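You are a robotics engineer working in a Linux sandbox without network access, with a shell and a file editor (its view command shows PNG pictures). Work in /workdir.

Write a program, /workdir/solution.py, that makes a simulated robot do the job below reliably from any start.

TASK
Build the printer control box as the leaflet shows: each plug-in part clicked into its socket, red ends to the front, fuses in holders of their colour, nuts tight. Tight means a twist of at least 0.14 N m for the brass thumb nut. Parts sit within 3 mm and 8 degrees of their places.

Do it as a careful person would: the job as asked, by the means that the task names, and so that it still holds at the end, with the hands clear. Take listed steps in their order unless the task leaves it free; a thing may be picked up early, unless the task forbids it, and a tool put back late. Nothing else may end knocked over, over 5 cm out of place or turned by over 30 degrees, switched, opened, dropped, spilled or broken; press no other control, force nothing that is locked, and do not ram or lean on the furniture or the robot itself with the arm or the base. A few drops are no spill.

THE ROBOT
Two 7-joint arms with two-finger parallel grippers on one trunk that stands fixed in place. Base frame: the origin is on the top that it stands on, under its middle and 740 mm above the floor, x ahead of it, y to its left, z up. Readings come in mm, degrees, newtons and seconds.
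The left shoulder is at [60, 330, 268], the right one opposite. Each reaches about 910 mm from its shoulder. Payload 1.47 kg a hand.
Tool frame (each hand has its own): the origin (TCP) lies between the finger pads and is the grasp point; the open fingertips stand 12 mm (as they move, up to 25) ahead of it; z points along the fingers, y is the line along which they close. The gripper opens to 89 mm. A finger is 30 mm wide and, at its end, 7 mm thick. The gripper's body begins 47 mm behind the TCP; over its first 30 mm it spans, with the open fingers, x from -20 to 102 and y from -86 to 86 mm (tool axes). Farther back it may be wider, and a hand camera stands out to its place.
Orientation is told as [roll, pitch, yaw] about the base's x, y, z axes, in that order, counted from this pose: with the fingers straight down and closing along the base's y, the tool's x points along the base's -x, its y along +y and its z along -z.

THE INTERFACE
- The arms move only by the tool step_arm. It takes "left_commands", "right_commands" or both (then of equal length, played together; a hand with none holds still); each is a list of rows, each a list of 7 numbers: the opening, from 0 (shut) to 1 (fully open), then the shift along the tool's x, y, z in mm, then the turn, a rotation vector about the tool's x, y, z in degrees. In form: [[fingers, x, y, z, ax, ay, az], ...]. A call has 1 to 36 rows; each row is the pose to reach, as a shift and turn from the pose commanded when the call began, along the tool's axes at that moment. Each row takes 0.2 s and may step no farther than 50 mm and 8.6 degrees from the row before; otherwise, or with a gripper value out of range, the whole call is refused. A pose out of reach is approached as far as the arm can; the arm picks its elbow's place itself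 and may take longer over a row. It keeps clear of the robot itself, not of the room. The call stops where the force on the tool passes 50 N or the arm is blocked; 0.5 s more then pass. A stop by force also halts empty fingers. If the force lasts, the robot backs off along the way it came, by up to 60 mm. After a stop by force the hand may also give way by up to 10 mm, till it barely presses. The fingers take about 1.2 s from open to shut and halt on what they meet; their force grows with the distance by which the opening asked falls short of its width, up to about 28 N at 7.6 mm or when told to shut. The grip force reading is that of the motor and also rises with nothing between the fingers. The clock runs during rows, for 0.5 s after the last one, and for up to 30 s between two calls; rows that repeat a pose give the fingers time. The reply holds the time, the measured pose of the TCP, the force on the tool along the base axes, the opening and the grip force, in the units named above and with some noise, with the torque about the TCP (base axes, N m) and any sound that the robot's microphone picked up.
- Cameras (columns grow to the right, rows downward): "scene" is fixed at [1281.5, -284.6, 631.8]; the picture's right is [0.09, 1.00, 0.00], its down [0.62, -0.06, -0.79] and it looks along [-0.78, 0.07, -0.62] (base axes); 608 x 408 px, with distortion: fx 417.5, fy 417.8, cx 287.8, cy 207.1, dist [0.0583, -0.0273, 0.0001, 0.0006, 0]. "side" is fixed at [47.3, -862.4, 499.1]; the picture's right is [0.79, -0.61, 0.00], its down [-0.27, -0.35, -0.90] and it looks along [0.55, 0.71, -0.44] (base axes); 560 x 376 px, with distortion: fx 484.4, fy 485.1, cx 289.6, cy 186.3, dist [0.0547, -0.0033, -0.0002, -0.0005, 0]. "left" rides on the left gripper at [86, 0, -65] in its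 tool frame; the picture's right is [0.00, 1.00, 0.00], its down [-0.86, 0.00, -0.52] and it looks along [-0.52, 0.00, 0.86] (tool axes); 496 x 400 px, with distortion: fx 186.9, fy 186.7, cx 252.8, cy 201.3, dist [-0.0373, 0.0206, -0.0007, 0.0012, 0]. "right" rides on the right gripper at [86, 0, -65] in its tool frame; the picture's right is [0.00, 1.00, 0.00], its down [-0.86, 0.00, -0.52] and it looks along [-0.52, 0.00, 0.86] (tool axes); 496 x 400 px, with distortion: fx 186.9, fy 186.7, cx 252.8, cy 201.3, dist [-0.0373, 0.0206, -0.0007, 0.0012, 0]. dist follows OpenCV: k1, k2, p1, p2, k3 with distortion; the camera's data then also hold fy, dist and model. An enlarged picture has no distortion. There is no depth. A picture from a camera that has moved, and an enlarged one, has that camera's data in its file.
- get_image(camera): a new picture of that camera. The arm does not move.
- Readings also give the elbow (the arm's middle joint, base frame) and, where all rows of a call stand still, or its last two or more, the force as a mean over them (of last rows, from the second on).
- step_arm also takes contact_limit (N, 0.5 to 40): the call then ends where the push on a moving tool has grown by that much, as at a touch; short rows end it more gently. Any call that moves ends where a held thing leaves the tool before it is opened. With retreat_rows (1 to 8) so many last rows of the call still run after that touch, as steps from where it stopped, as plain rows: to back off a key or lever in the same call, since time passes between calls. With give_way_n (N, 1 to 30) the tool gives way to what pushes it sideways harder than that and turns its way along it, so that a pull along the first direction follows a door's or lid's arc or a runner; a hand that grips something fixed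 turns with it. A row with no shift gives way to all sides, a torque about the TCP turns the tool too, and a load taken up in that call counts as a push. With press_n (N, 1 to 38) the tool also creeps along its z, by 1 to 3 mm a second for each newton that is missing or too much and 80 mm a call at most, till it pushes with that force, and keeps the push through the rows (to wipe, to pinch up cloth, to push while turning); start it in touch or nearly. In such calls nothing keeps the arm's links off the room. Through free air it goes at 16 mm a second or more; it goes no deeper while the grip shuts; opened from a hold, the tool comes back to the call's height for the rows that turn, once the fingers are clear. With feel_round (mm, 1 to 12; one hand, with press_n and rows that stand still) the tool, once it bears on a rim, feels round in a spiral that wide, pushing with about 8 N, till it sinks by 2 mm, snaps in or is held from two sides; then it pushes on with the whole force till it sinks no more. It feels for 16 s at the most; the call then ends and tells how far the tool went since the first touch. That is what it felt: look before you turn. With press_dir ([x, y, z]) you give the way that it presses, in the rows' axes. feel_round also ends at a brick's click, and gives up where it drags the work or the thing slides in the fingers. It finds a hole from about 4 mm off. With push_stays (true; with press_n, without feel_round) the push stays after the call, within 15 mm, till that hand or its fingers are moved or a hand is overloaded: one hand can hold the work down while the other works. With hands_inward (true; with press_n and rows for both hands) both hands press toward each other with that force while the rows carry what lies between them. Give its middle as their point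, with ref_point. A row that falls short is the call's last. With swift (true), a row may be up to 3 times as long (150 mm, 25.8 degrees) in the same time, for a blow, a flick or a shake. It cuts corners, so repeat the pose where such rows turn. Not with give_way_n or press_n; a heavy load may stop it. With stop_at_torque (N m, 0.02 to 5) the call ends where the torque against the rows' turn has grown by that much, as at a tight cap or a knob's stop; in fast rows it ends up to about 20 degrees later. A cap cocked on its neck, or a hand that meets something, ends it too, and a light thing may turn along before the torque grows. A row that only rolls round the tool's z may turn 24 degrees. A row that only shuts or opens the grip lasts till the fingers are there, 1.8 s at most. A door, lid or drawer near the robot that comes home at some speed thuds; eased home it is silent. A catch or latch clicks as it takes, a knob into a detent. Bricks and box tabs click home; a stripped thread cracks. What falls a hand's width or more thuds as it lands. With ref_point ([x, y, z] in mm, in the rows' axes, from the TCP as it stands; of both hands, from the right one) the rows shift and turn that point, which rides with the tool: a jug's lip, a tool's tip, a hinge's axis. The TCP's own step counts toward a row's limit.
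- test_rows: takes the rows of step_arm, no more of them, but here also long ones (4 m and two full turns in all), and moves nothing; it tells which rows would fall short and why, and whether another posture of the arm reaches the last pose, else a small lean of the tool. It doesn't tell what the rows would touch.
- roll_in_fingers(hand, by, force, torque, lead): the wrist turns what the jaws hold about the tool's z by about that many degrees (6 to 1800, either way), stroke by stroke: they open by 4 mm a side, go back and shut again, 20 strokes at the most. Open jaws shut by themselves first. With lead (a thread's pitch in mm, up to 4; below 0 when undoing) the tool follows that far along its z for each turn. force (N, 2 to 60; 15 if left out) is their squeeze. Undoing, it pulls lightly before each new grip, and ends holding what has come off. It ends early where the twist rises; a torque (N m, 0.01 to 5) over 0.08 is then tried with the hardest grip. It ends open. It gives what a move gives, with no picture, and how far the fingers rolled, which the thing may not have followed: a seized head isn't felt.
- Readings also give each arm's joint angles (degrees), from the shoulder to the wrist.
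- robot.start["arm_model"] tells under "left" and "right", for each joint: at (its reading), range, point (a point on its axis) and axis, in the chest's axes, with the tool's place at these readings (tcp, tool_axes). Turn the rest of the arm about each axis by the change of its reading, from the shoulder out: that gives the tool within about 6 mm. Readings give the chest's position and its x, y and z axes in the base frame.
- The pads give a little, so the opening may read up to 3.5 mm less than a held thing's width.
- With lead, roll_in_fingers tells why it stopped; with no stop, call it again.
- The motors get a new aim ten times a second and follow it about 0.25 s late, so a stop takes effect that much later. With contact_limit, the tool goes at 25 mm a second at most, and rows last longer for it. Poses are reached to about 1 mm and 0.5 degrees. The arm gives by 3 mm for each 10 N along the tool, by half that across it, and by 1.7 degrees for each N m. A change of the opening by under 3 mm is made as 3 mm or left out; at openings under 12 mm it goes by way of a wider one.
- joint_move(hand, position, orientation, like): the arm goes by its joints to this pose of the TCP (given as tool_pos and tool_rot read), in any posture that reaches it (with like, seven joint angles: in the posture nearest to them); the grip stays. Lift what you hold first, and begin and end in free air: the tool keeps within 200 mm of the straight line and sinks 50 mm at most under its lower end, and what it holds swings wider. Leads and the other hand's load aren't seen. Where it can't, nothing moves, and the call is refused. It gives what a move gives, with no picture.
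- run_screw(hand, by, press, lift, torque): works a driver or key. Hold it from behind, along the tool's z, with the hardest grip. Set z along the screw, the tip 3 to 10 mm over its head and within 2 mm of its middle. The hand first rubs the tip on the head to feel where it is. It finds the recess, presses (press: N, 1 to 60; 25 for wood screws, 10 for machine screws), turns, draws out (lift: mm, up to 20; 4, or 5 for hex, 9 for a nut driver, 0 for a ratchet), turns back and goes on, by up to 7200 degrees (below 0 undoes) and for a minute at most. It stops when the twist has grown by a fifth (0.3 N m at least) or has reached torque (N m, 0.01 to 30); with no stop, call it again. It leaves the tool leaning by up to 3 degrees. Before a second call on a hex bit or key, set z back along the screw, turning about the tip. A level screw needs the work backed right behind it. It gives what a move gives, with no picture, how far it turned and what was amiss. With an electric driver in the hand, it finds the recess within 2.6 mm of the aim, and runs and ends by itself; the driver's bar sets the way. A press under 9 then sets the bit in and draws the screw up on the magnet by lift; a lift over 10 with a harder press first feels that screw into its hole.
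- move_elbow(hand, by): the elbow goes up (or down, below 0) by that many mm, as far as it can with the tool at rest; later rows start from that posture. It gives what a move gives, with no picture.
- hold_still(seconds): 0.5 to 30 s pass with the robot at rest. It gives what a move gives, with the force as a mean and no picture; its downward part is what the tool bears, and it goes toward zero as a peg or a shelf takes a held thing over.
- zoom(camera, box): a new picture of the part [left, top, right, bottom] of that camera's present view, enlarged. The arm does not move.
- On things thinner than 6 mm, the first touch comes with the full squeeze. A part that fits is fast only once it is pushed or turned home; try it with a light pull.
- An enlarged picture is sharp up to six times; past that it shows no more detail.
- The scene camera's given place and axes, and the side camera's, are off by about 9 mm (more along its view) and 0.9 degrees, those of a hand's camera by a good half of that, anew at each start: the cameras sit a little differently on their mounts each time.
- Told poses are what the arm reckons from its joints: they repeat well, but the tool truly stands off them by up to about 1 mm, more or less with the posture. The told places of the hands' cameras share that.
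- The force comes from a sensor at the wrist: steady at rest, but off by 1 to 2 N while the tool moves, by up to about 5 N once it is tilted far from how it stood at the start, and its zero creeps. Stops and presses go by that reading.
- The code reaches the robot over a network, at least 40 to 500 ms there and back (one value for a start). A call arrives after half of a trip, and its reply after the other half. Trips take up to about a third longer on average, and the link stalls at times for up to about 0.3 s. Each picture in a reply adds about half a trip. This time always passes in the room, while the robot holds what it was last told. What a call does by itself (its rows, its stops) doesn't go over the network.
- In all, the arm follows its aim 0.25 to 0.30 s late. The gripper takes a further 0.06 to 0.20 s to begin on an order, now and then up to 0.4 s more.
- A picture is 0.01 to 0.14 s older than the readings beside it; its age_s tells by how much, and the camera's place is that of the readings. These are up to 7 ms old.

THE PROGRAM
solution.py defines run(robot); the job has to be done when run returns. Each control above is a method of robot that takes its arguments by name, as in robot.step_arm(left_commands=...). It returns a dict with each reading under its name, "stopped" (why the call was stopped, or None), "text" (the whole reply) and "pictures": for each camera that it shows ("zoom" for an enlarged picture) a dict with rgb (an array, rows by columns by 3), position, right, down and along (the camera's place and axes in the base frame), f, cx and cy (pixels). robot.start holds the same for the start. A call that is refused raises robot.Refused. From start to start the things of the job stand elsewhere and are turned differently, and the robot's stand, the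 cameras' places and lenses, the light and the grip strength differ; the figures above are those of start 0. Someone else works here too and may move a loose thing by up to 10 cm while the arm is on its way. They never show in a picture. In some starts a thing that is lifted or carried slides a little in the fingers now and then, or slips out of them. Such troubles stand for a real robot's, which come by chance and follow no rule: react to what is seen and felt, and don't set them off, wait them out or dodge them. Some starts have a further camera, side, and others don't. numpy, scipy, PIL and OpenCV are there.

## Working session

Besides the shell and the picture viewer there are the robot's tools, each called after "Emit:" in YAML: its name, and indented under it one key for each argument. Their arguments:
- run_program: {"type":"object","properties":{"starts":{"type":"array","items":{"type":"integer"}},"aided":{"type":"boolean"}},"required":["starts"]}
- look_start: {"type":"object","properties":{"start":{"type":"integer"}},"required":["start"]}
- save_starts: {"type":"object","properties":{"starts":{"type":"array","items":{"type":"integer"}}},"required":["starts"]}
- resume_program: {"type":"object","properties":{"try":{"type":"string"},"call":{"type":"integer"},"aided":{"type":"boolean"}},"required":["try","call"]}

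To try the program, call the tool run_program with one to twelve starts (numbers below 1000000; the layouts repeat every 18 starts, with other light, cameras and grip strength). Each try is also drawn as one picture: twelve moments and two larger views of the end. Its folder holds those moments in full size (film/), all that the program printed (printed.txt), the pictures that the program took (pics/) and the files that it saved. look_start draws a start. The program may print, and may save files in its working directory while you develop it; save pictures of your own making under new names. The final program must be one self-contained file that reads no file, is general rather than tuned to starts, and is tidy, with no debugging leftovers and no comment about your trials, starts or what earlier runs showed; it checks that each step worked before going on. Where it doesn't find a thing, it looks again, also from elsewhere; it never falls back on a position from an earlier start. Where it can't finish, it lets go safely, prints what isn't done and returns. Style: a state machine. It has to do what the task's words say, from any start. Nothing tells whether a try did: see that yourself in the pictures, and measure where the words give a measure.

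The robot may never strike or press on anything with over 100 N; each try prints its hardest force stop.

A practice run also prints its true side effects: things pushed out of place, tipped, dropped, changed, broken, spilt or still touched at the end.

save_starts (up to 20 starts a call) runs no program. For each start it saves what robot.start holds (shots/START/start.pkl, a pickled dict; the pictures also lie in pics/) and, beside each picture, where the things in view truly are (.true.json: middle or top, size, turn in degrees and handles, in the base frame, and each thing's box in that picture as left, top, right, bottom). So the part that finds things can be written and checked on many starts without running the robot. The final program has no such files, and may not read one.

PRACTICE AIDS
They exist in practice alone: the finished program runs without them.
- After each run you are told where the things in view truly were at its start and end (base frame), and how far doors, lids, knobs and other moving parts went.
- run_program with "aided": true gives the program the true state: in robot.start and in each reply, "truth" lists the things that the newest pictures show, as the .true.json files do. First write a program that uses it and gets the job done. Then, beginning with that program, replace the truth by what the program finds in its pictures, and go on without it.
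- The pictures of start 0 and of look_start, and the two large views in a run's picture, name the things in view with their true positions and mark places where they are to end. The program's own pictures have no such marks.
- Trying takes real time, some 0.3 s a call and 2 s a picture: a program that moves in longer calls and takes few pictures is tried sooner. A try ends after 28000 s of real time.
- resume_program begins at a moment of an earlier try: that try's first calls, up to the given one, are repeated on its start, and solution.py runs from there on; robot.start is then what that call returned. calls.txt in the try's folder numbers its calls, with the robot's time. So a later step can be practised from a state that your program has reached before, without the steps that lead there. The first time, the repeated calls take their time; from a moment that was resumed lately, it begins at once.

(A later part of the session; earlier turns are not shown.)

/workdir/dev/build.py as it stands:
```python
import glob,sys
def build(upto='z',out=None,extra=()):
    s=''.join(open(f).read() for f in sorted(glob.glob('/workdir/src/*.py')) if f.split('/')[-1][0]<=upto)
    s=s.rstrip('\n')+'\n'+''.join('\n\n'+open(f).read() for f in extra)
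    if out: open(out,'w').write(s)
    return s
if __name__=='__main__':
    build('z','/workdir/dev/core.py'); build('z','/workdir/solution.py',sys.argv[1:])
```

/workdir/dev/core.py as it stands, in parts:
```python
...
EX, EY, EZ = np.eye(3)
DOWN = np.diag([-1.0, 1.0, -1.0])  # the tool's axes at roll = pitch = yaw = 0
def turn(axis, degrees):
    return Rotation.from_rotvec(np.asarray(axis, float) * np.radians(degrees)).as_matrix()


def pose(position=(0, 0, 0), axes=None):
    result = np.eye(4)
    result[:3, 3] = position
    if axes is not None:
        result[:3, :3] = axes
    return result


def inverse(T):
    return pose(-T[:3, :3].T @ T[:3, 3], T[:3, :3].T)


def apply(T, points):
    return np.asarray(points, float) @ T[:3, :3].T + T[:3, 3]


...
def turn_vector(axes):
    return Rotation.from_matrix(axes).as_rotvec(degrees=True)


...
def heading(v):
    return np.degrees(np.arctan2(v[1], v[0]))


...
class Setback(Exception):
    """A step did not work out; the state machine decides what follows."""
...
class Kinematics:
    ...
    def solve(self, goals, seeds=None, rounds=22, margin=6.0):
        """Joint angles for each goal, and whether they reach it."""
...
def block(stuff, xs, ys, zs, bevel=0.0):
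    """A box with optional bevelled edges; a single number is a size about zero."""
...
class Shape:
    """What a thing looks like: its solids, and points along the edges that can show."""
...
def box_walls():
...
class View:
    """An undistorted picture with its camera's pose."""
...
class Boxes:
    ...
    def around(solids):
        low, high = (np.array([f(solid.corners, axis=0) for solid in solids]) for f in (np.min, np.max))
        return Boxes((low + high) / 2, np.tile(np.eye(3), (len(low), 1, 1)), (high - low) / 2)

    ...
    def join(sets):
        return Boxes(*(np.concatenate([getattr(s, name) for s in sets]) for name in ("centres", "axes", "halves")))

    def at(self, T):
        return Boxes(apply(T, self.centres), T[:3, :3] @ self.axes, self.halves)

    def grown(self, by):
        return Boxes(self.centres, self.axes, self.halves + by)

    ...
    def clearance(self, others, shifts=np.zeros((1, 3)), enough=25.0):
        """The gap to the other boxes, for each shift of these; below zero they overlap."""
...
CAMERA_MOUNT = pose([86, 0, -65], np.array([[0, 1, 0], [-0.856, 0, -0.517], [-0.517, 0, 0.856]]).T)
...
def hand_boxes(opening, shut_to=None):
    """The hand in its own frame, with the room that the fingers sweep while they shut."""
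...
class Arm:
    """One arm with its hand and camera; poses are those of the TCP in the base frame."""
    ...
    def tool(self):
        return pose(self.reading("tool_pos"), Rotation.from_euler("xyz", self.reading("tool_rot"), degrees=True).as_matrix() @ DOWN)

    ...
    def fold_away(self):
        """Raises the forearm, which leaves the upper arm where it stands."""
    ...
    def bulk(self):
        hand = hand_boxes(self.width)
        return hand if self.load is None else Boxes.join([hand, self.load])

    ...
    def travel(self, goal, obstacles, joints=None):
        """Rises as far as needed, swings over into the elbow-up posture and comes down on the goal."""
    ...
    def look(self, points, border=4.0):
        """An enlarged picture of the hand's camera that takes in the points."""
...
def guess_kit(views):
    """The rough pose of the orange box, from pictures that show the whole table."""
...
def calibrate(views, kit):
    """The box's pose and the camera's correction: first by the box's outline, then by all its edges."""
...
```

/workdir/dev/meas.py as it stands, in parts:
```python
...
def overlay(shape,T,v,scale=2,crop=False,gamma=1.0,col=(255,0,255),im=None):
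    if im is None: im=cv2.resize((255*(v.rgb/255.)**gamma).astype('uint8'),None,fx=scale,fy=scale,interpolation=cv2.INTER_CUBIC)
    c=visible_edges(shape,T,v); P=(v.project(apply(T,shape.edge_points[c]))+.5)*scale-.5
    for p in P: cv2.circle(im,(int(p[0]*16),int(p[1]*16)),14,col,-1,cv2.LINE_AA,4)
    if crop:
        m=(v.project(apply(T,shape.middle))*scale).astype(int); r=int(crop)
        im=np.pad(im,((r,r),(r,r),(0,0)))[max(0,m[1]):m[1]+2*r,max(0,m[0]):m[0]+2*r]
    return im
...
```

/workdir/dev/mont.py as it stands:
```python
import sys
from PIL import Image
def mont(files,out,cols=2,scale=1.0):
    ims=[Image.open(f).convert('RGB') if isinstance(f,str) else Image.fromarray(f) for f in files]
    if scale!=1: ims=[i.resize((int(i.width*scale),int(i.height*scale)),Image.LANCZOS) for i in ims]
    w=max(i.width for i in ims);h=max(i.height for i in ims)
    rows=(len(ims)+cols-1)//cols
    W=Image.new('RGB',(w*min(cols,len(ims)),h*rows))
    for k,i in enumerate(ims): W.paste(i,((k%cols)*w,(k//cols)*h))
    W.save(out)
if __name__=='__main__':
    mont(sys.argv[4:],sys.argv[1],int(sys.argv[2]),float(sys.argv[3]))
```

View /tmp/m.png

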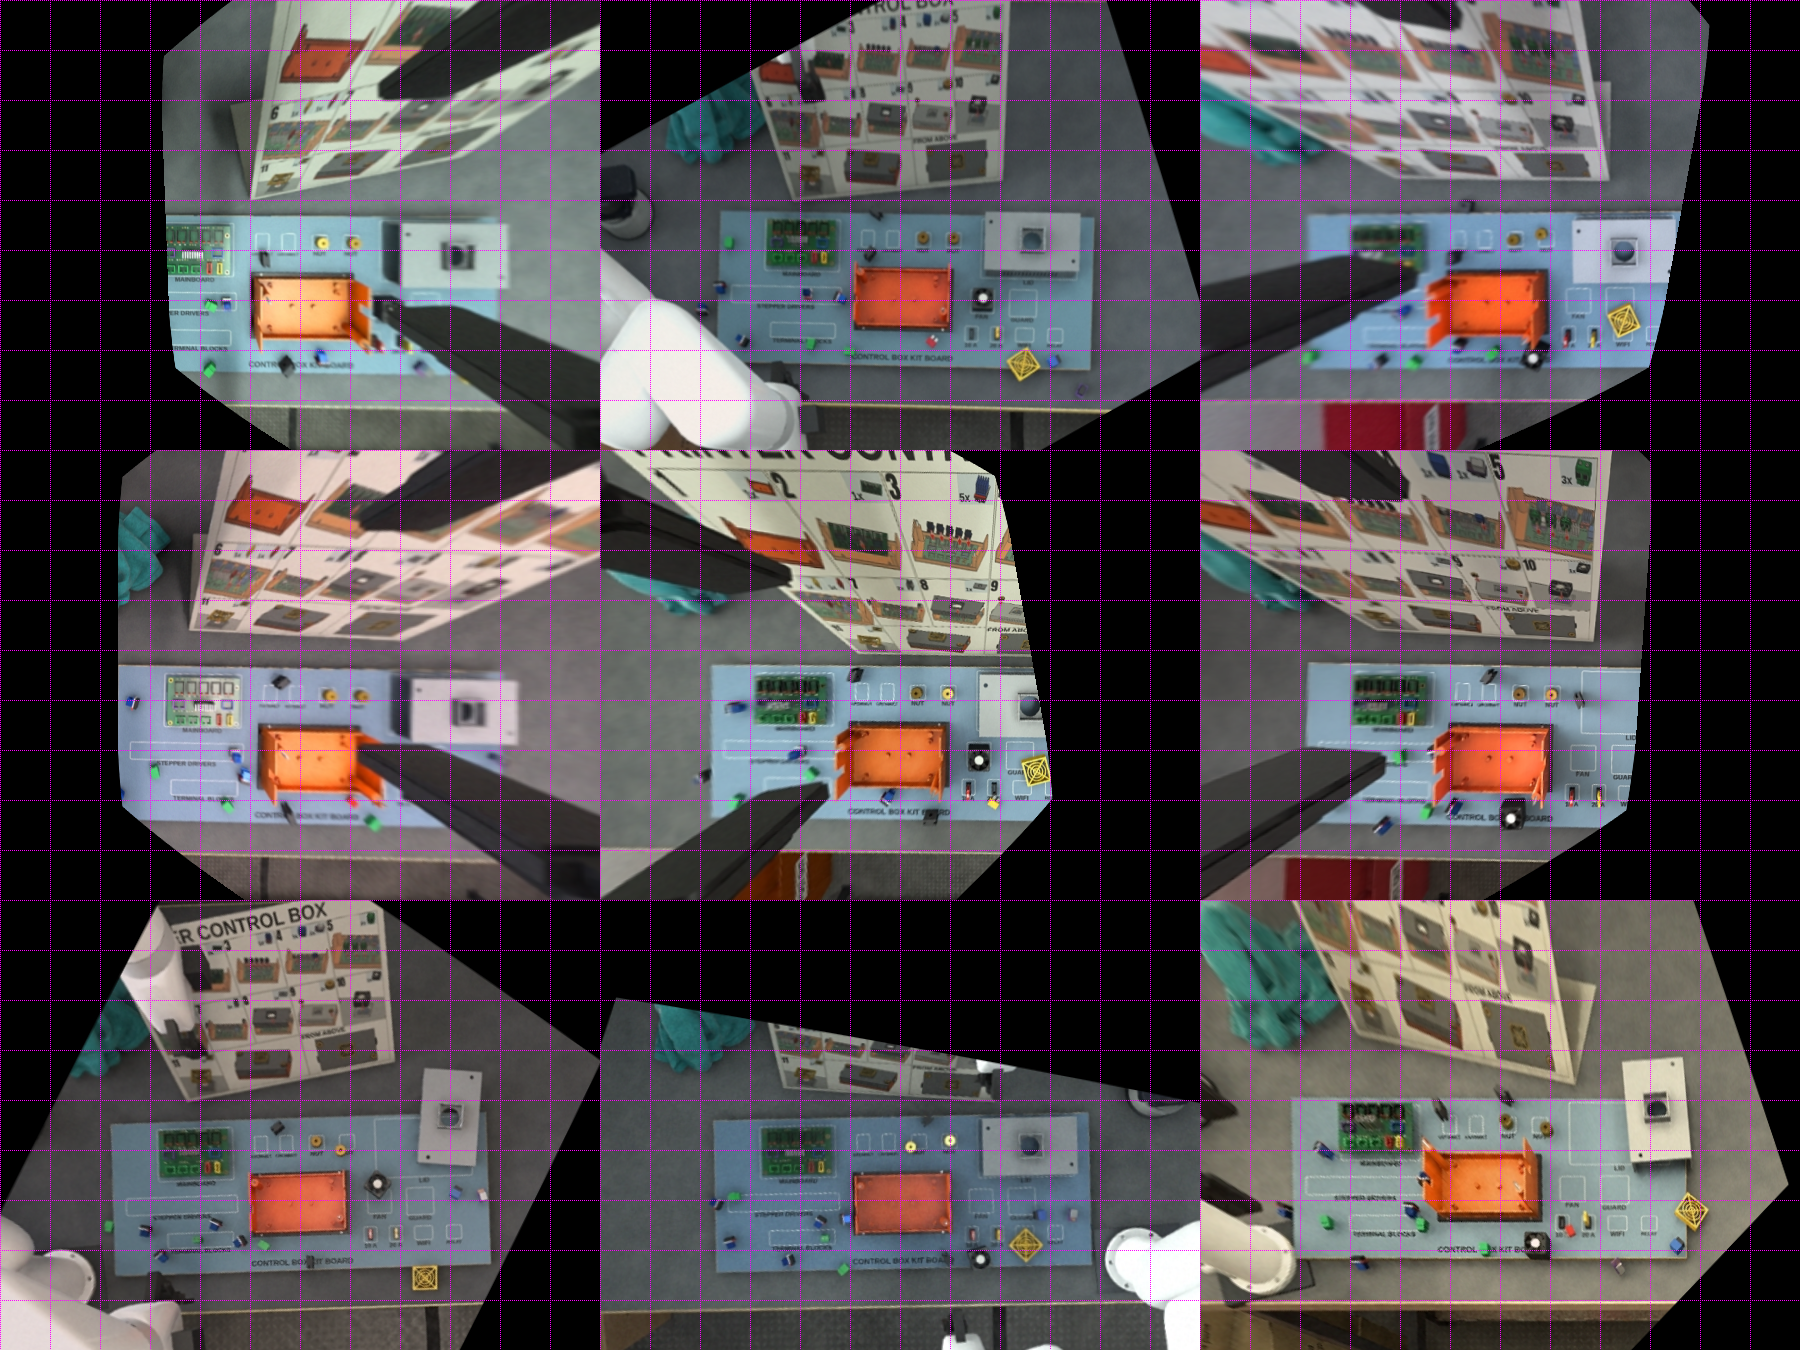

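```bash
cd /workdir && cat > dev/x1.py <<'E'
import pickle, time
def fixed_boxes(kit, arm):
    own = [block("", 104, 104, (-20, 330)), block("", 128, 128, (-20, 14))]
    mast = [block("", 110, 110, (-20, 150)), block("", 60, 60, (0, 700))]
    return Boxes.join([Boxes.around([block("", (-700, 700), (-400, 700), (-100, 45)), block("", 190, 120, (0, 70)),
                                     block("", (-330, 340), (200, 500), (0, 120)), block("", (-330, 340), (235, 500), (0, 310))]).at(kit),
                       Boxes.around(own).at(pose(arm.kinematics.shoulder * (1, 1, 0))), Boxes.around(mast)])

def stand_to_see(arm, target, away, obstacles, used=(), styles=((35, 0, 0), (42, 18, 8), (52, 38, 20), (62, 52, 35), (22, -12, 25)), want=None):
    goals, costs, azs = [], [], []
    for azimuth in range(0, 360, 15):
        spin = turn(EZ, azimuth)
        apart = min([abs((azimuth - u + 180) % 360 - 180) for u in used], default=90)
        for lean, tilt, cost in styles:
            axes = spin @ turn(EY, -tilt) @ DOWN
            goals.append(pose(target + away * spin @ turn(EY, -lean) @ EZ - axes @ CAMERA_MOUNT[:3, 3], axes))
            costs.append(cost + 1.5 * max(90 - apart, 0) + (0 if want is None else abs((azimuth - want + 180) % 360 - 180)))
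            azs.append(azimuth)
    joints, reached = arm.kinematics.solve(goals)
    costs = np.array(costs) + 0.15 * np.abs(joints - arm.joints).max(1)
    for k in np.argsort(costs):
        if reached[k] and arm.bulk().at(goals[k]).clearance(obstacles)[0] > 12:
            try:
                arm.travel(goals[k], obstacles, joints[k])
                return azs[k]
            except Setback as e:
                print('setback', e, np.round(goals[k][:3, 3]), azs[k], np.round(joints[k]))
    raise Setback("no view")

def run(robot):
    log = []
    kit = guess_kit([View(p) for p in robot.start["pictures"].values()])
    arm, idle = sorted((Arm(robot, s) for s in ("left", "right")), key=lambda a: apply(inverse(kit), a.kinematics.shoulder)[1])
    q0 = idle.joints
    try: idle.fold_away()
    except Setback as e: print('fold', e)
    print('idle', np.round(q0), np.round(idle.joints), np.round(idle.tool[:3, 3]))
    obst = fixed_boxes(kit, arm)
    out = heading(kit[:3, 3] - arm.kinematics.shoulder)
    views = []
    def keep(v, tag):
        v.screens = hand_boxes(arm.width).at(arm.tool).grown(4)
        log.append(dict(arm.readings['pictures']['zoom'], tag=tag, tool=arm.tool, q=arm.joints, t=arm.readings['time_s'], truth=arm.readings.get('truth')))
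        return v
    for az, lean, tilt, away in ((-130, 25, 0, 230), (-70, 45, 30, 230), (-10, 15, -5, 200), (20, 50, 40, 260), (70, 40, 15, 220), (130, 25, 0, 230)):
        stand_to_see(arm, apply(kit, (0, 0, 20)), away, obst, styles=((lean, tilt, 0), (25, 0, 30)), want=out + az)
        views.append(keep(arm.look(apply(kit, block("", 180, 110, (0, 55)).corners), 25), 'box'))
    t = time.process_time()
    K, C, score = calibrate(views, kit)
    print('K', np.round(K[:3, 3], 1), round(heading(K[:3, 0]), 2), np.round(C[:3, 3], 1), np.round(turn_vector(C[:3, :3]), 2), round(score, 2), 'cpu', round(time.process_time() - t, 1), 't', arm.readings['time_s'])
    arm.correction = C
    obst = fixed_boxes(K, arm)
    tiles = [(x, y) for i, x in enumerate((-350, -120, 120, 350)) for y in ((-95, 135), (135, -95))[i % 2]]
    used = {t: [] for t in tiles}
    for side, order in ((-45, tiles), (45, tiles[::-1])):
        for tile in order:
            p = apply(K, (*tile, 0))
            try:
                used[tile].append(stand_to_see(arm, p, 320, obst, used[tile], styles=((28, 12, 0), (38, 25, 15), (50, 40, 35), (15, -3, 20)), want=heading(p - arm.kinematics.shoulder) + side))
                keep(arm.look(apply(K, block("", 250, 250, (-12, 20)).corners + (*tile, 0)), 0), tile)
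            except Setback as e: print(tile, e)
    print('t', arm.readings['time_s'], 'cpu', time.process_time())
    pickle.dump(dict(log=log, K=K, C=C, kit=kit, side=arm.side, start=robot.start), open('log.pkl', 'wb'))
E
python3 dev/build.py dev/x1.py && python3 -c "import solution"
```

```text
(no output)
```

Emit:
run_program:
  starts: [108,110]
  aided: true

```text
start 108: the program ran to its end; ended at 62 s after 49 calls; force stops 0; side effects: none; picture: runs/008_start108/film.png
truly, at the start (base frame, mm): green mainboard middle [332.0, -96.0, 28.0], turned -2.0 degrees; cable grommet middle [464.0, -117.0, 19.0], turned 2.0 degrees; cable grommet middle [496.0, -316.0, 19.0], turned 134.0 degrees; control box lid middle [782.0, -116.0, 30.0], turned -2.0 degrees; stepper driver middle [198.0, -90.0, 16.0], turned 69.0 degrees; stepper driver middle [262.0, -249.0, 16.0], turned 11.0 degrees; stepper driver middle [260.0, -345.0, 4.0], turned 137.0 degrees; stepper driver middle [562.0, -306.0, 16.0], turned 90.0 degrees; stepper driver middle [390.0, -199.0, 20.0], turned -2.0 degrees; terminal block middle [175.0, -200.0, 15.0], turned -14.0 degrees; terminal block middle [353.0, -320.0, 15.0], turned -44.0 degrees; terminal block middle [360.0, -201.0, 15.0], turned 61.0 degrees; red fuse middle [665.0, -281.0, 19.0], turned -2.0 degrees; yellow fuse middle [715.0, -283.0, 19.0], turned -2.0 degrees; wifi module middle [748.0, -332.0, 17.0], turned 45.0 degrees; blue relay middle [914.0, -277.0, 6.0], turned -97.0 degrees
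truly, at the end (base frame, mm): green mainboard middle [332.0, -96.0, 28.0], turned -2.0 degrees; cable grommet middle [464.0, -117.0, 19.0], turned 2.0 degrees; cable grommet middle [496.0, -316.0, 19.0], turned 134.0 degrees; control box lid middle [782.0, -116.0, 30.0], turned -2.0 degrees; stepper driver middle [198.0, -90.0, 16.0], turned 69.0 degrees; stepper driver middle [262.0, -249.0, 16.0], turned 11.0 degrees; stepper driver middle [260.0, -345.0, 4.0], turned 137.0 degrees; stepper driver middle [562.0, -306.0, 16.0], turned 90.0 degrees; stepper driver middle [390.0, -199.0, 20.0], turned -2.0 degrees; terminal block middle [175.0, -200.0, 15.0], turned -14.0 degrees; terminal block middle [353.0, -320.0, 15.0], turned -44.0 degrees; terminal block middle [360.0, -201.0, 15.0], turned 61.0 degrees; red fuse middle [665.0, -281.0, 19.0], turned -2.0 degrees; yellow fuse middle [715.0, -283.0, 19.0], turned -2.0 degrees; wifi module middle [748.0, -332.0, 17.0], turned 45.0 degrees; blue relay middle [914.0, -277.0, 6.0], turned -97.0 degrees
idle [  29.   10.   13.   83.   -2.   87. -138.] [  28.   11.   14.   32.   -3.  128. -138.] [371.  86. 618.]
K [ 532.8 -210.8    9. ] -2.84 [ -2.7  -0.2 -10.1] [0.14 0.43 0.44] 0.69 cpu 0.4 t 19.2
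t 61.6 cpu 1.553496304

start 110: the program ran to its end; ended at 73 s after 47 calls; force stops 0; side effects: none; picture: runs/008_start110/film.png
truly, at the start (base frame, mm): green mainboard middle [737.0, 224.0, 22.0], turned -169.0 degrees; cable grommet middle [606.0, 214.0, 14.0], turned 3.0 degrees; cable grommet middle [614.0, 120.0, -3.0], turned -8.0 degrees; control box lid middle [295.0, 138.0, 24.0], turned -169.0 degrees; stepper driver middle [888.0, 353.0, 5.0], turned 16.0 degrees; stepper driver middle [739.0, 323.0, 10.0], turned 126.0 degrees; stepper driver middle [717.0, 438.0, 10.0], turned 42.0 degrees; stepper driver middle [687.0, 336.0, 10.0], turned -117.0 degrees; stepper driver middle [570.0, 380.0, 10.0], turned 86.0 degrees; terminal block middle [848.0, 452.0, 9.0], turned -174.0 degrees; terminal block middle [649.0, 428.0, 9.0], turned 68.0 degrees; terminal block middle [504.0, 380.0, 9.0], turned 144.0 degrees; red fuse middle [371.0, 326.0, 13.0], turned -169.0 degrees; yellow fuse middle [322.0, 316.0, 13.0], turned -169.0 degrees; wifi module middle [177.0, 346.0, 11.0], turned 123.0 degrees; blue relay middle [183.0, 209.0, 10.0], turned -142.0 degrees
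truly, at the end (base frame, mm): green mainboard middle [737.0, 224.0, 22.0], turned -169.0 degrees; cable grommet middle [606.0, 214.0, 14.0], turned 3.0 degrees; cable grommet middle [614.0, 120.0, -3.0], turned -8.0 degrees; control box lid middle [295.0, 138.0, 24.0], turned -169.0 degrees; stepper driver middle [888.0, 353.0, 5.0], turned 16.0 degrees; stepper driver middle [739.0, 323.0, 10.0], turned 126.0 degrees; stepper driver middle [717.0, 438.0, 10.0], turned 42.0 degrees; stepper driver middle [687.0, 336.0, 10.0], turned -117.0 degrees; stepper driver middle [570.0, 380.0, 10.0], turned 86.0 degrees; terminal block middle [848.0, 452.0, 9.0], turned -174.0 degrees; terminal block middle [649.0, 428.0, 9.0], turned 68.0 degrees; terminal block middle [504.0, 380.0, 9.0], turned 144.0 degrees; red fuse middle [371.0, 326.0, 13.0], turned -169.0 degrees; yellow fuse middle [322.0, 316.0, 13.0], turned -169.0 degrees; wifi module middle [177.0, 346.0, 11.0], turned 123.0 degrees; blue relay middle [183.0, 209.0, 10.0], turned -142.0 degrees
idle [  42.    2.    5.  104.   -0.   75. -132.] [  40.    2.    8.   38.   -0.  128. -133.] [296. -75. 645.]
K [516.3 287.5   3.4] -168.98 [3.1 1.8 3.9] [-0.35  0.14 -0.2 ] 0.63 cpu 0.4 t 22.1
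t 72.6 cpu 1.583429435
```

```bash
cd /workdir && cat > dev/r3.py <<'E'
from meas import *
D=pickle.load(open(sys.argv[1]+'/log.pkl','rb'))
W=Shape(box_walls(),3.0)
ims=[]
for d in D['log']:
    v=View(d,D['C'])
    ims.append(overlay(W,D['K'],v,1) if d['tag']=='box' else v.rgb)
mont(ims,'/tmp/m.png',5,0.75)
E
python3 dev/r3.py runs/008_start108; cat runs/008_start110/calls.txt | cut -c1-200 | head -20
```

```text
1 2.3 s joint_move
2 5.1 s joint_move
3 5.5 s zoom
4 7.5 s joint_move
5 7.8 s zoom
6 10.8 s joint_move
7 11.1 s zoom
8 13.6 s joint_move
9 13.9 s zoom
10 19.9 s joint_move
11 20.2 s zoom
12 22.1 s joint_move
13 22.5 s zoom
14 27.6 s joint_move
15 27.9 s zoom
16 29.6 s joint_move
17 29.9 s zoom
18 32.4 s joint_move
19 32.7 s zoom
20 34.5 s joint_move
```

View /tmp/m.png

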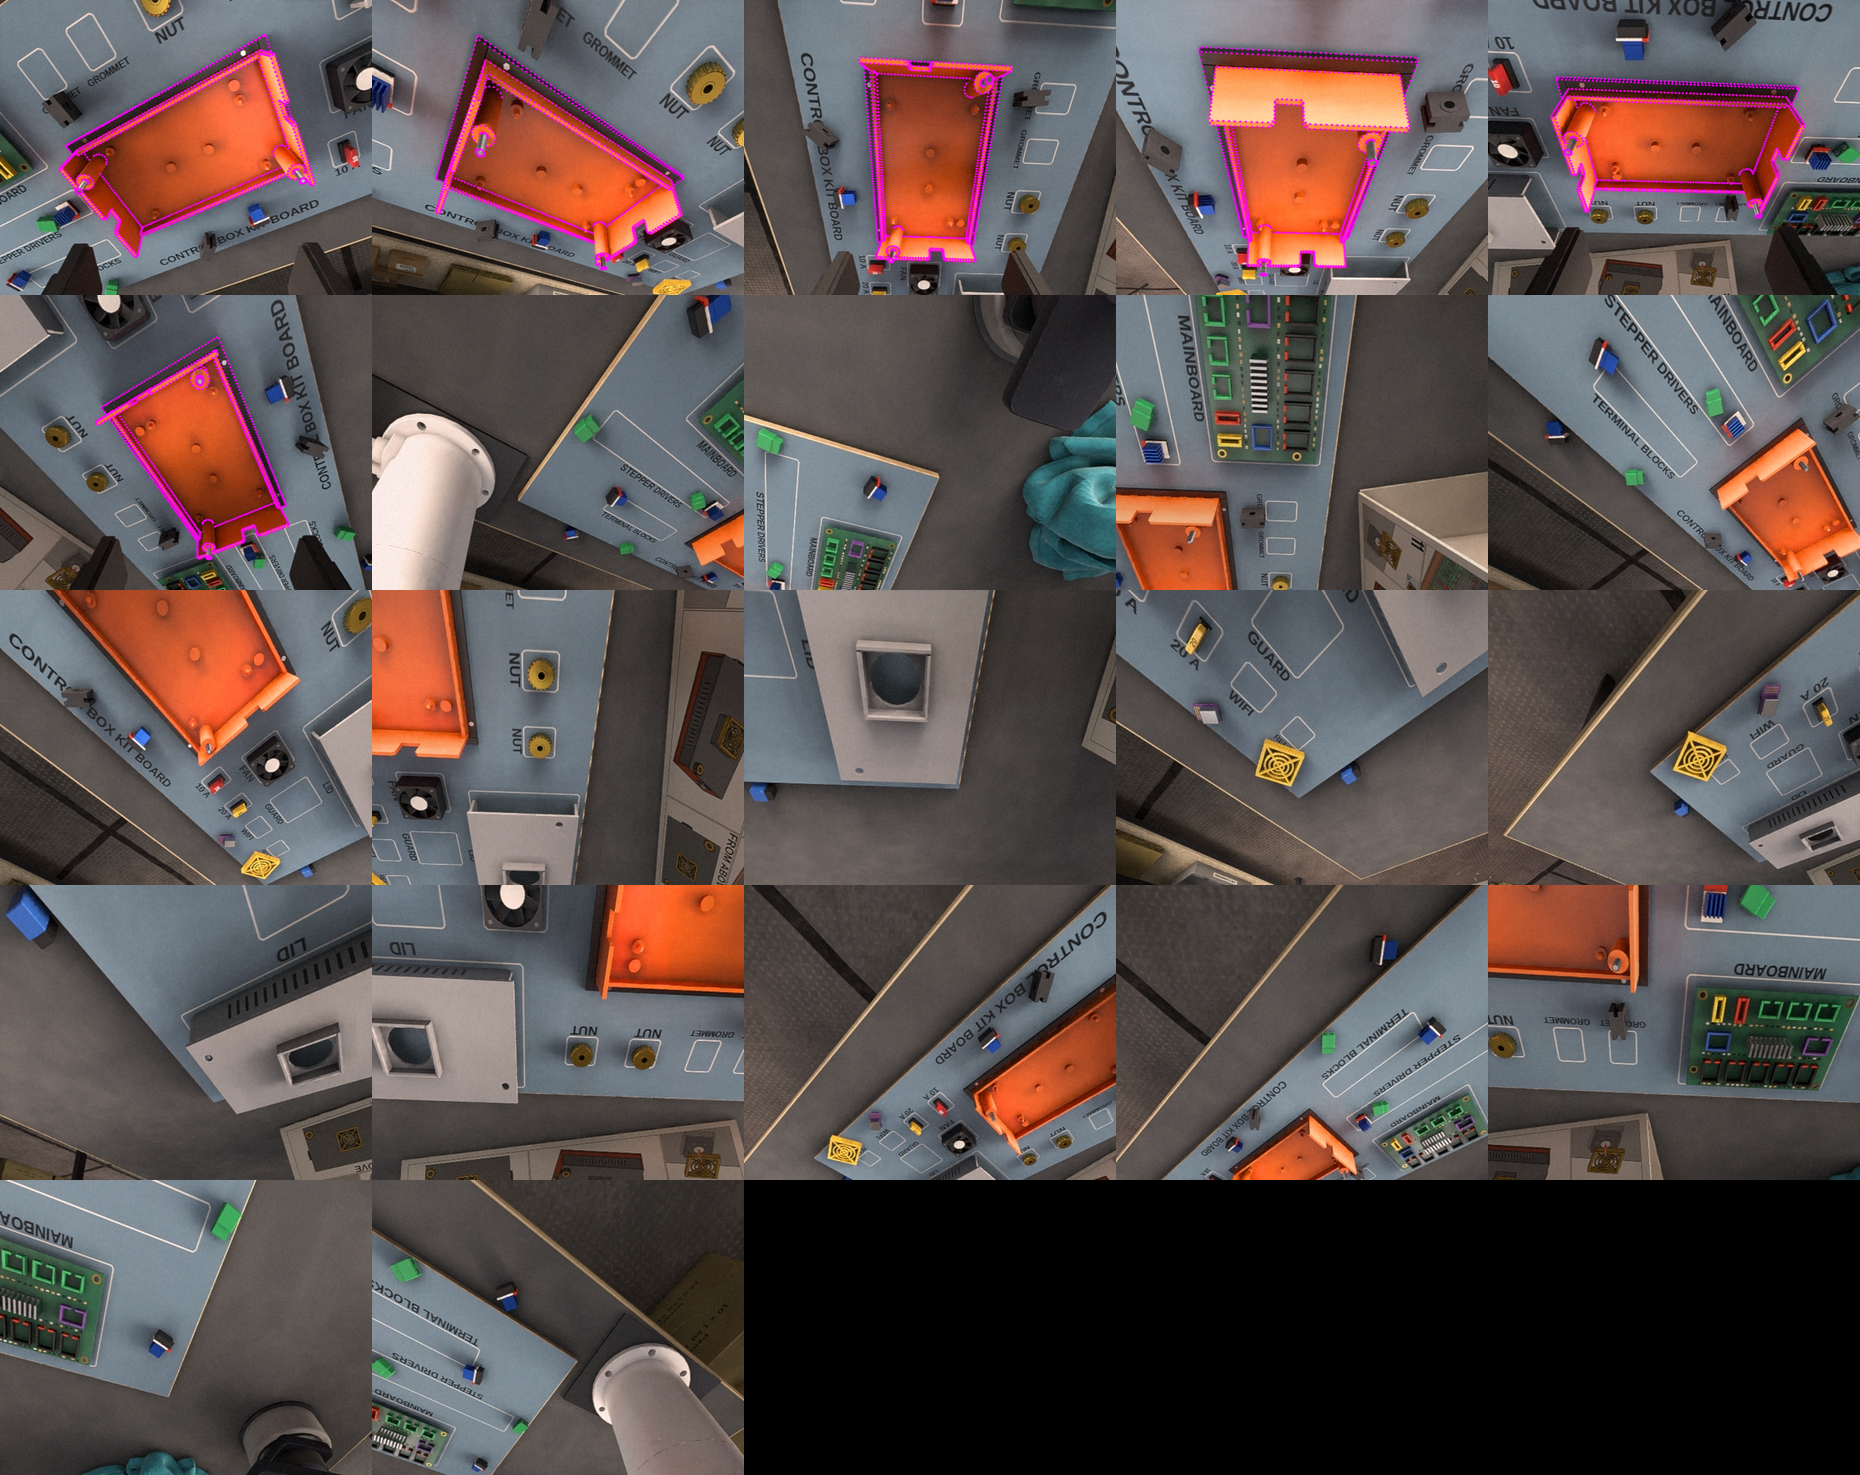

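View /workdir/runs/008_start110/film.png

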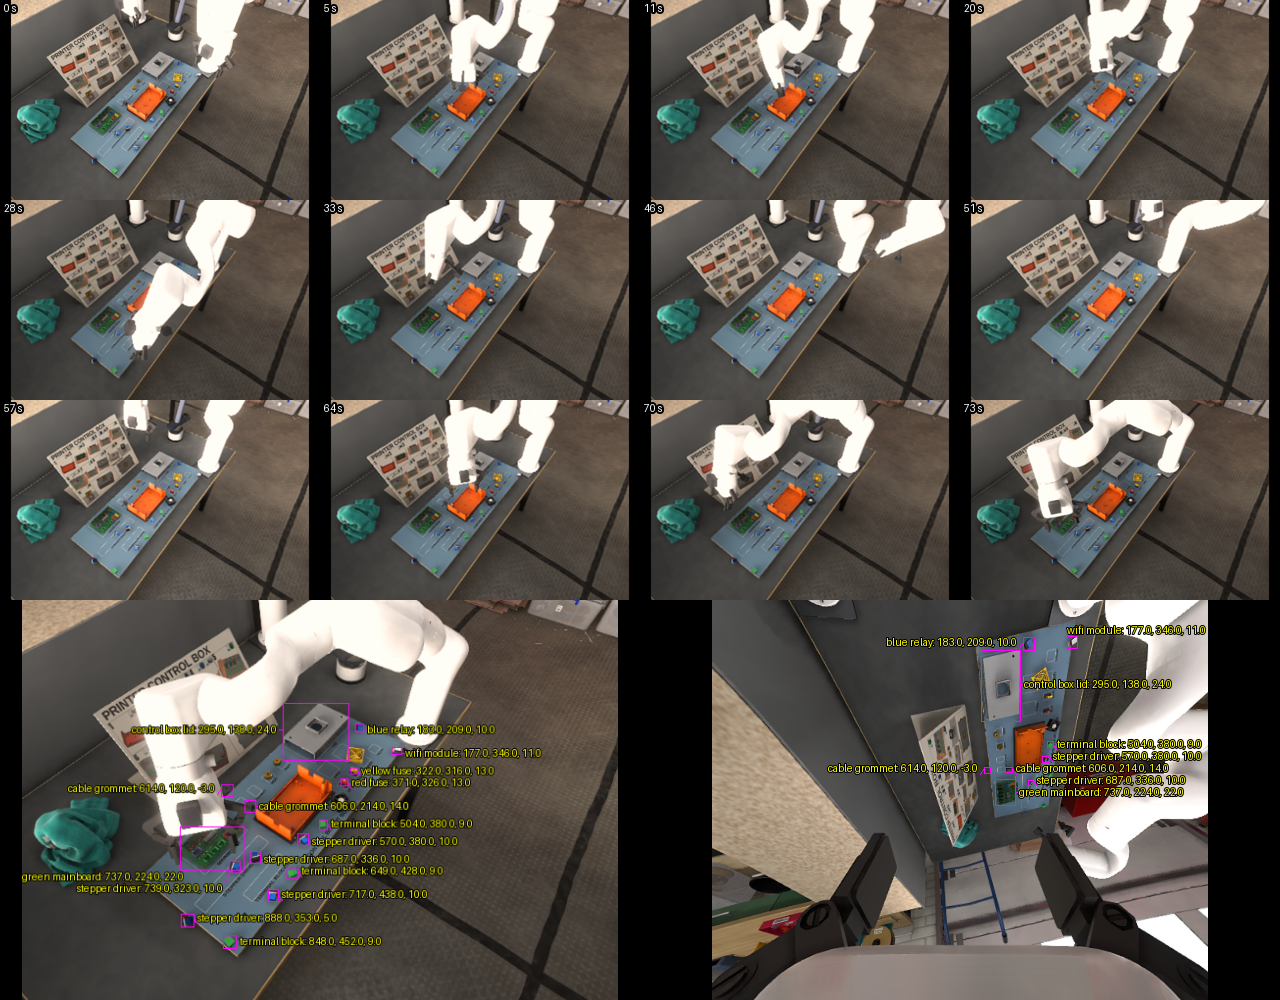

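```bash
cd /workdir && python3 - <<'E'
s=open('dev/x1.py').read()
a=s.index("    tiles = ["); b=s.index("    print('t', arm")
s=s[:a]+'''    tiles = [(x, y) for x in (-390, -195, 0, 195, 390) for y in (-100, 130)]
    for x, facing in ((-250, 1), (0, 1), (250, 1), (250, -1), (0, -1), (-250, -1)):
        goals = [K @ pose((x * k, 20 - 35 * facing, 250), turn(EZ, 90 * facing) @ DOWN) for k in (1.2, 1.1, 1, 0.9, 0.8, 0.7, 0.6, 0.5)]
        joints, reached = arm.kinematics.solve(goals)
        reached &= np.array([np.linalg.norm((g[:3, 3] - arm.kinematics.shoulder)[:2]) > 235 for g in goals])
        k = np.argmax(reached)
        try: arm.travel(goals[k], obst, joints[k])
        except Setback as e: print(x, facing, e); continue
        cam = arm.tool @ CAMERA_MOUNT
        for tile in tiles:
            p = apply(K, (*tile, 0))
            if np.linalg.norm((p - cam[:3, 3])[:2]) < 350:
                keep(arm.look(apply(K, block("", 195, 230, (-12, 0)).corners + (*tile, 0)), 0), tile)
    print('survey', arm.readings['time_s'], len(log))
    truth = {}
    for d in [robot.start] + log:
        for t in d.get('truth') or []: truth[(t['name'], round(t['centre'][0]), round(t['centre'][1]))] = t
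    obst = fixed_boxes(K, arm, 26)
    lid = [t for t in truth.values() if 'lid' in t['name']][0]
    obst = Boxes.join([obst, Boxes.around([block('', 180, 110, 50)]).at(pose(lid['centre'], turn(EZ, lid['yaw'])))])
    for t in sorted(truth.values(), key=lambda t: t['centre'][0]):
        p = np.array(t['centre']); used = []; r = max(t['size']) / 2
        for i in range(3):
            try:
                used.append(stand_to_see(arm, p, 150 + r * 0.5, obst, used))
                keep(arm.look(block("", 2 * r, 2 * r, 20).corners + p, 18), t['name']); log[-1]['thing'] = t
            except Setback as e: print(t['name'], p, e)
'''+s[b:]
s=s.replace("def fixed_boxes(kit, arm):","def fixed_boxes(kit, arm, top=45):").replace("(-100, 45))","(-100, top)), block('', 2000, (-900, -400), (0, 900))")
s=s.replace('block("", 60, 60, (0, 700))]','block("", 60, 60, (0, 700)), block("", (-600, -100), 2000, (0, 900))]')
open('dev/x1.py','w').write(s)
E
python3 dev/build.py dev/x1.py && python3 -c "import solution" && python3 -c "
import pickle
D=pickle.load(open('runs/008_start108/log.pkl','rb')); print(D['log'][7]['truth'][:2], type(D['start']['truth']))"; df -h /workdir | tail -1; du -sh runs/008*
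```

```text
[{'name': 'green mainboard', 'centre': [332.0, -96.0, 28.0], 'size': [136.0, 92.0, 22.0], 'yaw': -2.0, 'tilt': 0, 'foot_top_z': [17.0, 39.0]}, {'name': 'cable grommet', 'centre': [464.0, -117.0, 19.0], 'size': [12.0, 24.0, 22.0], 'yaw': 2.0, 'tilt': 0, 'foot_top_z': [9.0, 30.0]}] <class 'list'>
/dev/vda        252G  1.7G   80G   3% /
28M	runs/008_start108
27M	runs/008_start110
```

Emit:
run_program:
  starts: [109,110,111,112,113,114,115,116,117,120,121,125]
  aided: true

```text
start 109: the program crashed; ended at 2 s after 1 calls; force stops 0; side effects: none; picture: runs/009_start109/film.png
truly, at the start (base frame, mm): green mainboard middle [346.0, -116.0, 25.0], turned -9.0 degrees; cable grommet middle [500.0, -79.0, 17.0], turned 46.0 degrees; cable grommet middle [478.0, -157.0, 17.0], turned -45.0 degrees; control box lid middle [790.0, -185.0, 27.0], turned -9.0 degrees; stepper driver middle [206.0, -291.0, 13.0], turned 141.0 degrees; stepper driver middle [176.0, -181.0, 13.0], turned -94.0 degrees; stepper driver middle [129.0, -215.0, 1.0], turned 81.0 degrees; stepper driver middle [346.0, -217.0, 17.0], turned -9.0 degrees; stepper driver middle [408.0, -234.0, 13.0], turned -31.0 degrees; terminal block middle [204.0, -96.0, 12.0], turned -16.0 degrees; terminal block middle [414.0, -340.0, 12.0], turned -105.0 degrees; terminal block middle [339.0, -316.0, 12.0], turned 163.0 degrees; red fuse middle [577.0, -340.0, 8.0], turned 42.0 degrees; yellow fuse middle [705.0, -344.0, 16.0], turned -9.0 degrees; wifi module middle [856.0, -474.0, 2.0], turned 56.0 degrees; blue relay middle [808.0, -411.0, 13.0], turned -71.0 degrees
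truly, at the end (base frame, mm): green mainboard middle [346.0, -116.0, 25.0], turned -9.0 degrees; cable grommet middle [500.0, -79.0, 17.0], turned 46.0 degrees; cable grommet middle [478.0, -157.0, 17.0], turned -45.0 degrees; control box lid middle [790.0, -185.0, 27.0], turned -9.0 degrees; stepper driver middle [206.0, -291.0, 13.0], turned 141.0 degrees; stepper driver middle [176.0, -181.0, 13.0], turned -94.0 degrees; stepper driver middle [129.0, -215.0, 1.0], turned 81.0 degrees; stepper driver middle [346.0, -217.0, 17.0], turned -9.0 degrees; stepper driver middle [408.0, -234.0, 13.0], turned -31.0 degrees; terminal block middle [204.0, -96.0, 12.0], turned -16.0 degrees; terminal block middle [414.0, -340.0, 12.0], turned -105.0 degrees; terminal block middle [339.0, -316.0, 12.0], turned 163.0 degrees; red fuse middle [577.0, -340.0, 8.0], turned 42.0 degrees; yellow fuse middle [705.0, -344.0, 16.0], turned -9.0 degrees; wifi module middle [856.0, -474.0, 2.0], turned 56.0 degrees; blue relay middle [808.0, -411.0, 13.0], turned -71.0 degrees
 9.   8.   0. 117.   0.  55.  69.]
setback there is no clear way [ 531. -240.  171.] 330 [  11.    5.    0.  120.    0.   54. -139.]
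setback there is no clear way [ 550. -251.  171.] 150 [  9.   8.   0. 116.   0.  55.  39.]
setback there is no clear way [ 543. -256.  171.] 105 [  9.   7.   0. 118.   0.  55.  84.]
setback there is no clear way [ 532. -238.  171.] 315 [  11.    6.    0.  120.    0.   54. -124.]
setback there is no clear way [ 548. -253.  171.] 135 [  9.   8.   0. 117.   0.  55.  54.]
setback there is no clear way [ 529. -243.  171.] 345 [  11.    5.    0.  121.    0.   54. -154.]
setback there is no clear way [ 540. -257.  171.] 90 [  9.   7.   0. 119.   0.  55.  99.]
setback there is no clear way [ 531. -251.  171.] 30 [ 10.   5.   0. 121.   0.  54. 160.]
setback there is no clear way [ 546. -255.  171.] 120 [  9.   8.   0. 117.   0.  55.  69.]
setback there is no clear way [ 531. -240.  171.] 330 [  11.    5.    0.  120.    0.   54. -139.]
setback there is no clear way [ 543. -256.  171.] 105 [  9.   7.   0. 118.   0.  55.  84.]
setback there is no clear way [ 537. -256.  171.] 75 [  9.   6.   0. 119.   0.  55. 114.]
setback there is no clear way [ 532. -253.  171.] 45 [  9.   5.   0. 120.   0.  54. 144.]
setback there is no clear way [ 529. -243.  171.] 345 [  11.    5.    0.  121.    0.   54. -154.]
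setback there is no clear way [ 540. -257.  171.] 90 [  9.   7.   0. 119.   0.  55.  99.]
setback there is no clear way [ 535. -255.  171.] 60 [  9.   6.   0. 120.   0.  54. 129.]
setback there is no clear way [ 531. -251.  171.] 30 [ 10.   5.   0. 121.   0.  54. 160.]
setback there is no clear way [ 537. -256.  171.] 75 [  9.   6.   0. 119.   0.  55. 114.]
setback there is no clear way [ 532. -253.  171.] 45 [  9.   5.   0. 120.   0.  54. 144.]
setback there is no clear way [ 535. -255.  171.] 60 [  9.   6.   0. 120.   0.  54. 129.]
Traceback (most recent call last):
  File "solution.py", line 908, in run
    stand_to_see(arm, apply(kit, (0, 0, 20)), away, obst, styles=((lean, tilt, 0), (25, 0, 30)), want=out + az)
    ~~~~~~~~~~~~^^^^^^^^^^^^^^^^^^^^^^^^^^^^^^^^^^^^^^^^^^^^^^^^^^^^^^^^^^^^^^^^^^^^^^^^^^^^^^^^^^^^^^^^^^^^^^^
  File "solution.py", line 890, in stand_to_see
    raise Setback("no view")
<run_path>.Setback: no view

start 110: the program ran to its end; ended at 72 s after 57 calls; force stops 0; side effects: none; picture: runs/009_start110/film.png
truly, at the start (base frame, mm): green mainboard middle [737.0, 224.0, 22.0], turned -169.0 degrees; cable grommet middle [606.0, 214.0, 14.0], turned 3.0 degrees; cable grommet middle [614.0, 120.0, -3.0], turned -8.0 degrees; control box lid middle [295.0, 138.0, 24.0], turned -169.0 degrees; stepper driver middle [888.0, 353.0, 5.0], turned 16.0 degrees; stepper driver middle [739.0, 323.0, 10.0], turned 126.0 degrees; stepper driver middle [717.0, 438.0, 10.0], turned 42.0 degrees; stepper driver middle [687.0, 336.0, 10.0], turned -117.0 degrees; stepper driver middle [570.0, 380.0, 10.0], turned 86.0 degrees; terminal block middle [848.0, 452.0, 9.0], turned -174.0 degrees; terminal block middle [649.0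, 428.0, 9.0], turned 68.0 degrees; terminal block middle [504.0, 380.0, 9.0], turned 144.0 degrees; red fuse middle [371.0, 326.0, 13.0], turned -169.0 degrees; yellow fuse middle [322.0, 316.0, 13.0], turned -169.0 degrees; wifi module middle [177.0, 346.0, 11.0], turned 123.0 degrees; blue relay middle [183.0, 209.0, 10.0], turned -142.0 degrees
truly, at the end (base frame, mm): green mainboard middle [737.0, 224.0, 22.0], turned -169.0 degrees; cable grommet middle [606.0, 214.0, 14.0], turned 3.0 degrees; cable grommet middle [614.0, 120.0, -3.0], turned -8.0 degrees; control box lid middle [295.0, 138.0, 24.0], turned -169.0 degrees; stepper driver middle [888.0, 353.0, 5.0], turned 16.0 degrees; stepper driver middle [739.0, 323.0, 10.0], turned 126.0 degrees; stepper driver middle [717.0, 438.0, 10.0], turned 42.0 degrees; stepper driver middle [687.0, 336.0, 10.0], turned -117.0 degrees; stepper driver middle [570.0, 380.0, 10.0], turned 86.0 degrees; terminal block middle [848.0, 452.0, 9.0], turned -174.0 degrees; terminal block middle [649.0, 428.0, 9.0], turned 68.0 degrees; terminal block middle [504.0, 380.0, 9.0], turned 144.0 degrees; red fuse middle [371.0, 326.0, 13.0], turned -169.0 degrees; yellow fuse middle [322.0, 316.0, 13.0], turned -169.0 degrees; wifi module middle [177.0, 346.0, 11.0], turned 123.0 degrees; blue relay middle [183.0, 209.0, 10.0], turned -142.0 degrees
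e is no clear way [859. 336. 106.] 30 [  32.   65.  -45.   76.    3.    9. -129.]
setback there is no clear way [856. 344. 106.] 15 [  20.   57.  -27.   83.    7.   -5. -158.]
stepper driver [888. 353.   5.] no view
setback there is no clear way [875. 360. 102.] 330 [-16.  65.  21.  54.  10.  34. 131.]
setback there is no clear way [874. 357. 102.] 345 [-12.  60.  14.  64.   5.  22. 152.]
setback there is no clear way [878. 343. 102.] 45 [  12.   75.  -22.   33.  -12.   50. -119.]
setback there is no clear way [875. 346. 102.] 30 [  13.   63.  -20.   57.   -9.   31. -135.]
setback there is no clear way [874. 349. 102.] 15 [   7.   59.  -12.   65.   -4.   20. -157.]
setback there is no clear way [865. 376. 106.] 315 [-31.  71.  41.  55.  14.  37. 102.]
setback there is no clear way [859. 370. 106.] 330 [-36.  66.  46.  74.   0.  13. 123.]
setback there is no clear way [865. 330. 106.] 45 [  29.   69.  -44.   61.  -11.   31. -106.]
setback there is no clear way [856. 362. 106.] 345 [-27.  59.  32.  82.  -8.  -3. 152.]
setback there is no clear way [855. 353. 106.] 0 [ -4.  54.   5.  84.   7. -10. 169.]
setback there is no clear way [859. 336. 106.] 30 [  32.   65.  -45.   76.    3.    9. -129.]
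setback there is no clear way [856. 344. 106.] 15 [  20.   57.  -27.   83.    7.   -5. -158.]
stepper driver [888. 353.   5.] no view
setback there is no clear way [875. 360. 102.] 330 [-16.  65.  21.  54.  10.  34. 131.]
setback there is no clear way [874. 357. 102.] 345 [-12.  60.  14.  64.   5.  22. 152.]
setback there is no clear way [878. 343. 102.] 45 [  12.   75.  -22.   33.  -12.   50. -119.]
setback there is no clear way [875. 346. 102.] 30 [  13.   63.  -20.   57.   -9.   31. -135.]
setback there is no clear way [874. 349. 102.] 15 [   7.   59.  -12.   65.   -4.   20. -157.]
setback there is no clear way [865. 376. 106.] 315 [-31.  71.  41.  55.  14.  37. 102.]
setback there is no clear way [859. 370. 106.] 330 [-36.  66.  46.  74.   0.  13. 123.]
setback there is no clear way [865. 330. 106.] 45 [  29.   69.  -44.   61.  -11.   31. -106.]
setback there is no clear way [856. 362. 106.] 345 [-27.  59.  32.  82.  -8.  -3. 152.]
setback there is no clear way [855. 353. 106.] 0 [ -4.  54.   5.  84.   7. -10. 169.]
setback there is no clear way [859. 336. 106.] 30 [  32.   65.  -45.   76.    3.    9. -129.]
setback there is no clear way [856. 344. 106.] 15 [  20.   57.  -27.   83.    7.   -5. -158.]
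stepper driver [888. 353.   5.] no view
t 71.6 cpu 85.887177012

start 111: the program ran to its end; ended at 50 s after 57 calls; force stops 0; side effects: none; picture: runs/009_start111/film.png
truly, at the start (base frame, mm): green mainboard middle [360.0, -85.0, 30.0], turned 0.0 degrees; cable grommet middle [504.0, -46.0, 22.0], turned 130.0 degrees; cable grommet middle [521.0, -291.0, 22.0], turned 18.0 degrees; control box lid middle [810.0, -87.0, 33.0], turned 0.0 degrees; stepper driver middle [184.0, -207.0, 9.0], turned 173.0 degrees; stepper driver middle [199.0, -268.0, 19.0], turned 47.0 degrees; stepper driver middle [226.0, -89.0, 19.0], turned 165.0 degrees; stepper driver middle [440.0, -226.0, 19.0], turned 75.0 degrees; stepper driver middle [421.0, -186.0, 22.0], turned 0.0 degrees; terminal block middle [270.0, -220.0, 17.0], turned -163.0 degrees; terminal block middle [682.0, -308.0, 17.0], turned -44.0 degrees; terminal block middle [408.0, -282.0, 17.0], turned -137.0 degrees; red fuse middle [649.0, -271.0, 14.0], turned 46.0 degrees; yellow fuse middle [749.0, -257.0, 21.0], turned 0.0 degrees; wifi module middle [914.0, -186.0, 20.0], turned 153.0 degrees; blue relay middle [886.0, -338.0, 9.0], turned 73.0 degrees
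truly, at the end (base frame, mm): green mainboard middle [360.0, -85.0, 30.0], turned 0.0 degrees; cable grommet middle [504.0, -46.0, 22.0], turned 130.0 degrees; cable grommet middle [521.0, -291.0, 22.0], turned 18.0 degrees; control box lid middle [810.0, -87.0, 33.0], turned 0.0 degrees; stepper driver middle [184.0, -207.0, 9.0], turned 173.0 degrees; stepper driver middle [199.0, -268.0, 19.0], turned 47.0 degrees; stepper driver middle [226.0, -89.0, 19.0], turned 165.0 degrees; stepper driver middle [440.0, -226.0, 19.0], turned 75.0 degrees; stepper driver middle [421.0, -186.0, 22.0], turned 0.0 degrees; terminal block middle [270.0, -220.0, 17.0], turned -163.0 degrees; terminal block middle [682.0, -308.0, 17.0], turned -44.0 degrees; terminal block middle [408.0, -282.0, 17.0], turned -137.0 degrees; red fuse middle [649.0, -271.0, 14.0], turned 46.0 degrees; yellow fuse middle [749.0, -257.0, 21.0], turned 0.0 degrees; wifi module middle [914.0, -186.0, 20.0], turned 153.0 degrees; blue relay middle [886.0, -338.0, 9.0], turned 73.0 degrees
]
setback there is no clear way [ 876. -328.  106.] 315 [  13.   74.  -22.   33.  -13.   52. -118.]
setback there is no clear way [ 872. -342.  106.] 15 [-10.  58.  13.  65.   5.  21. 154.]
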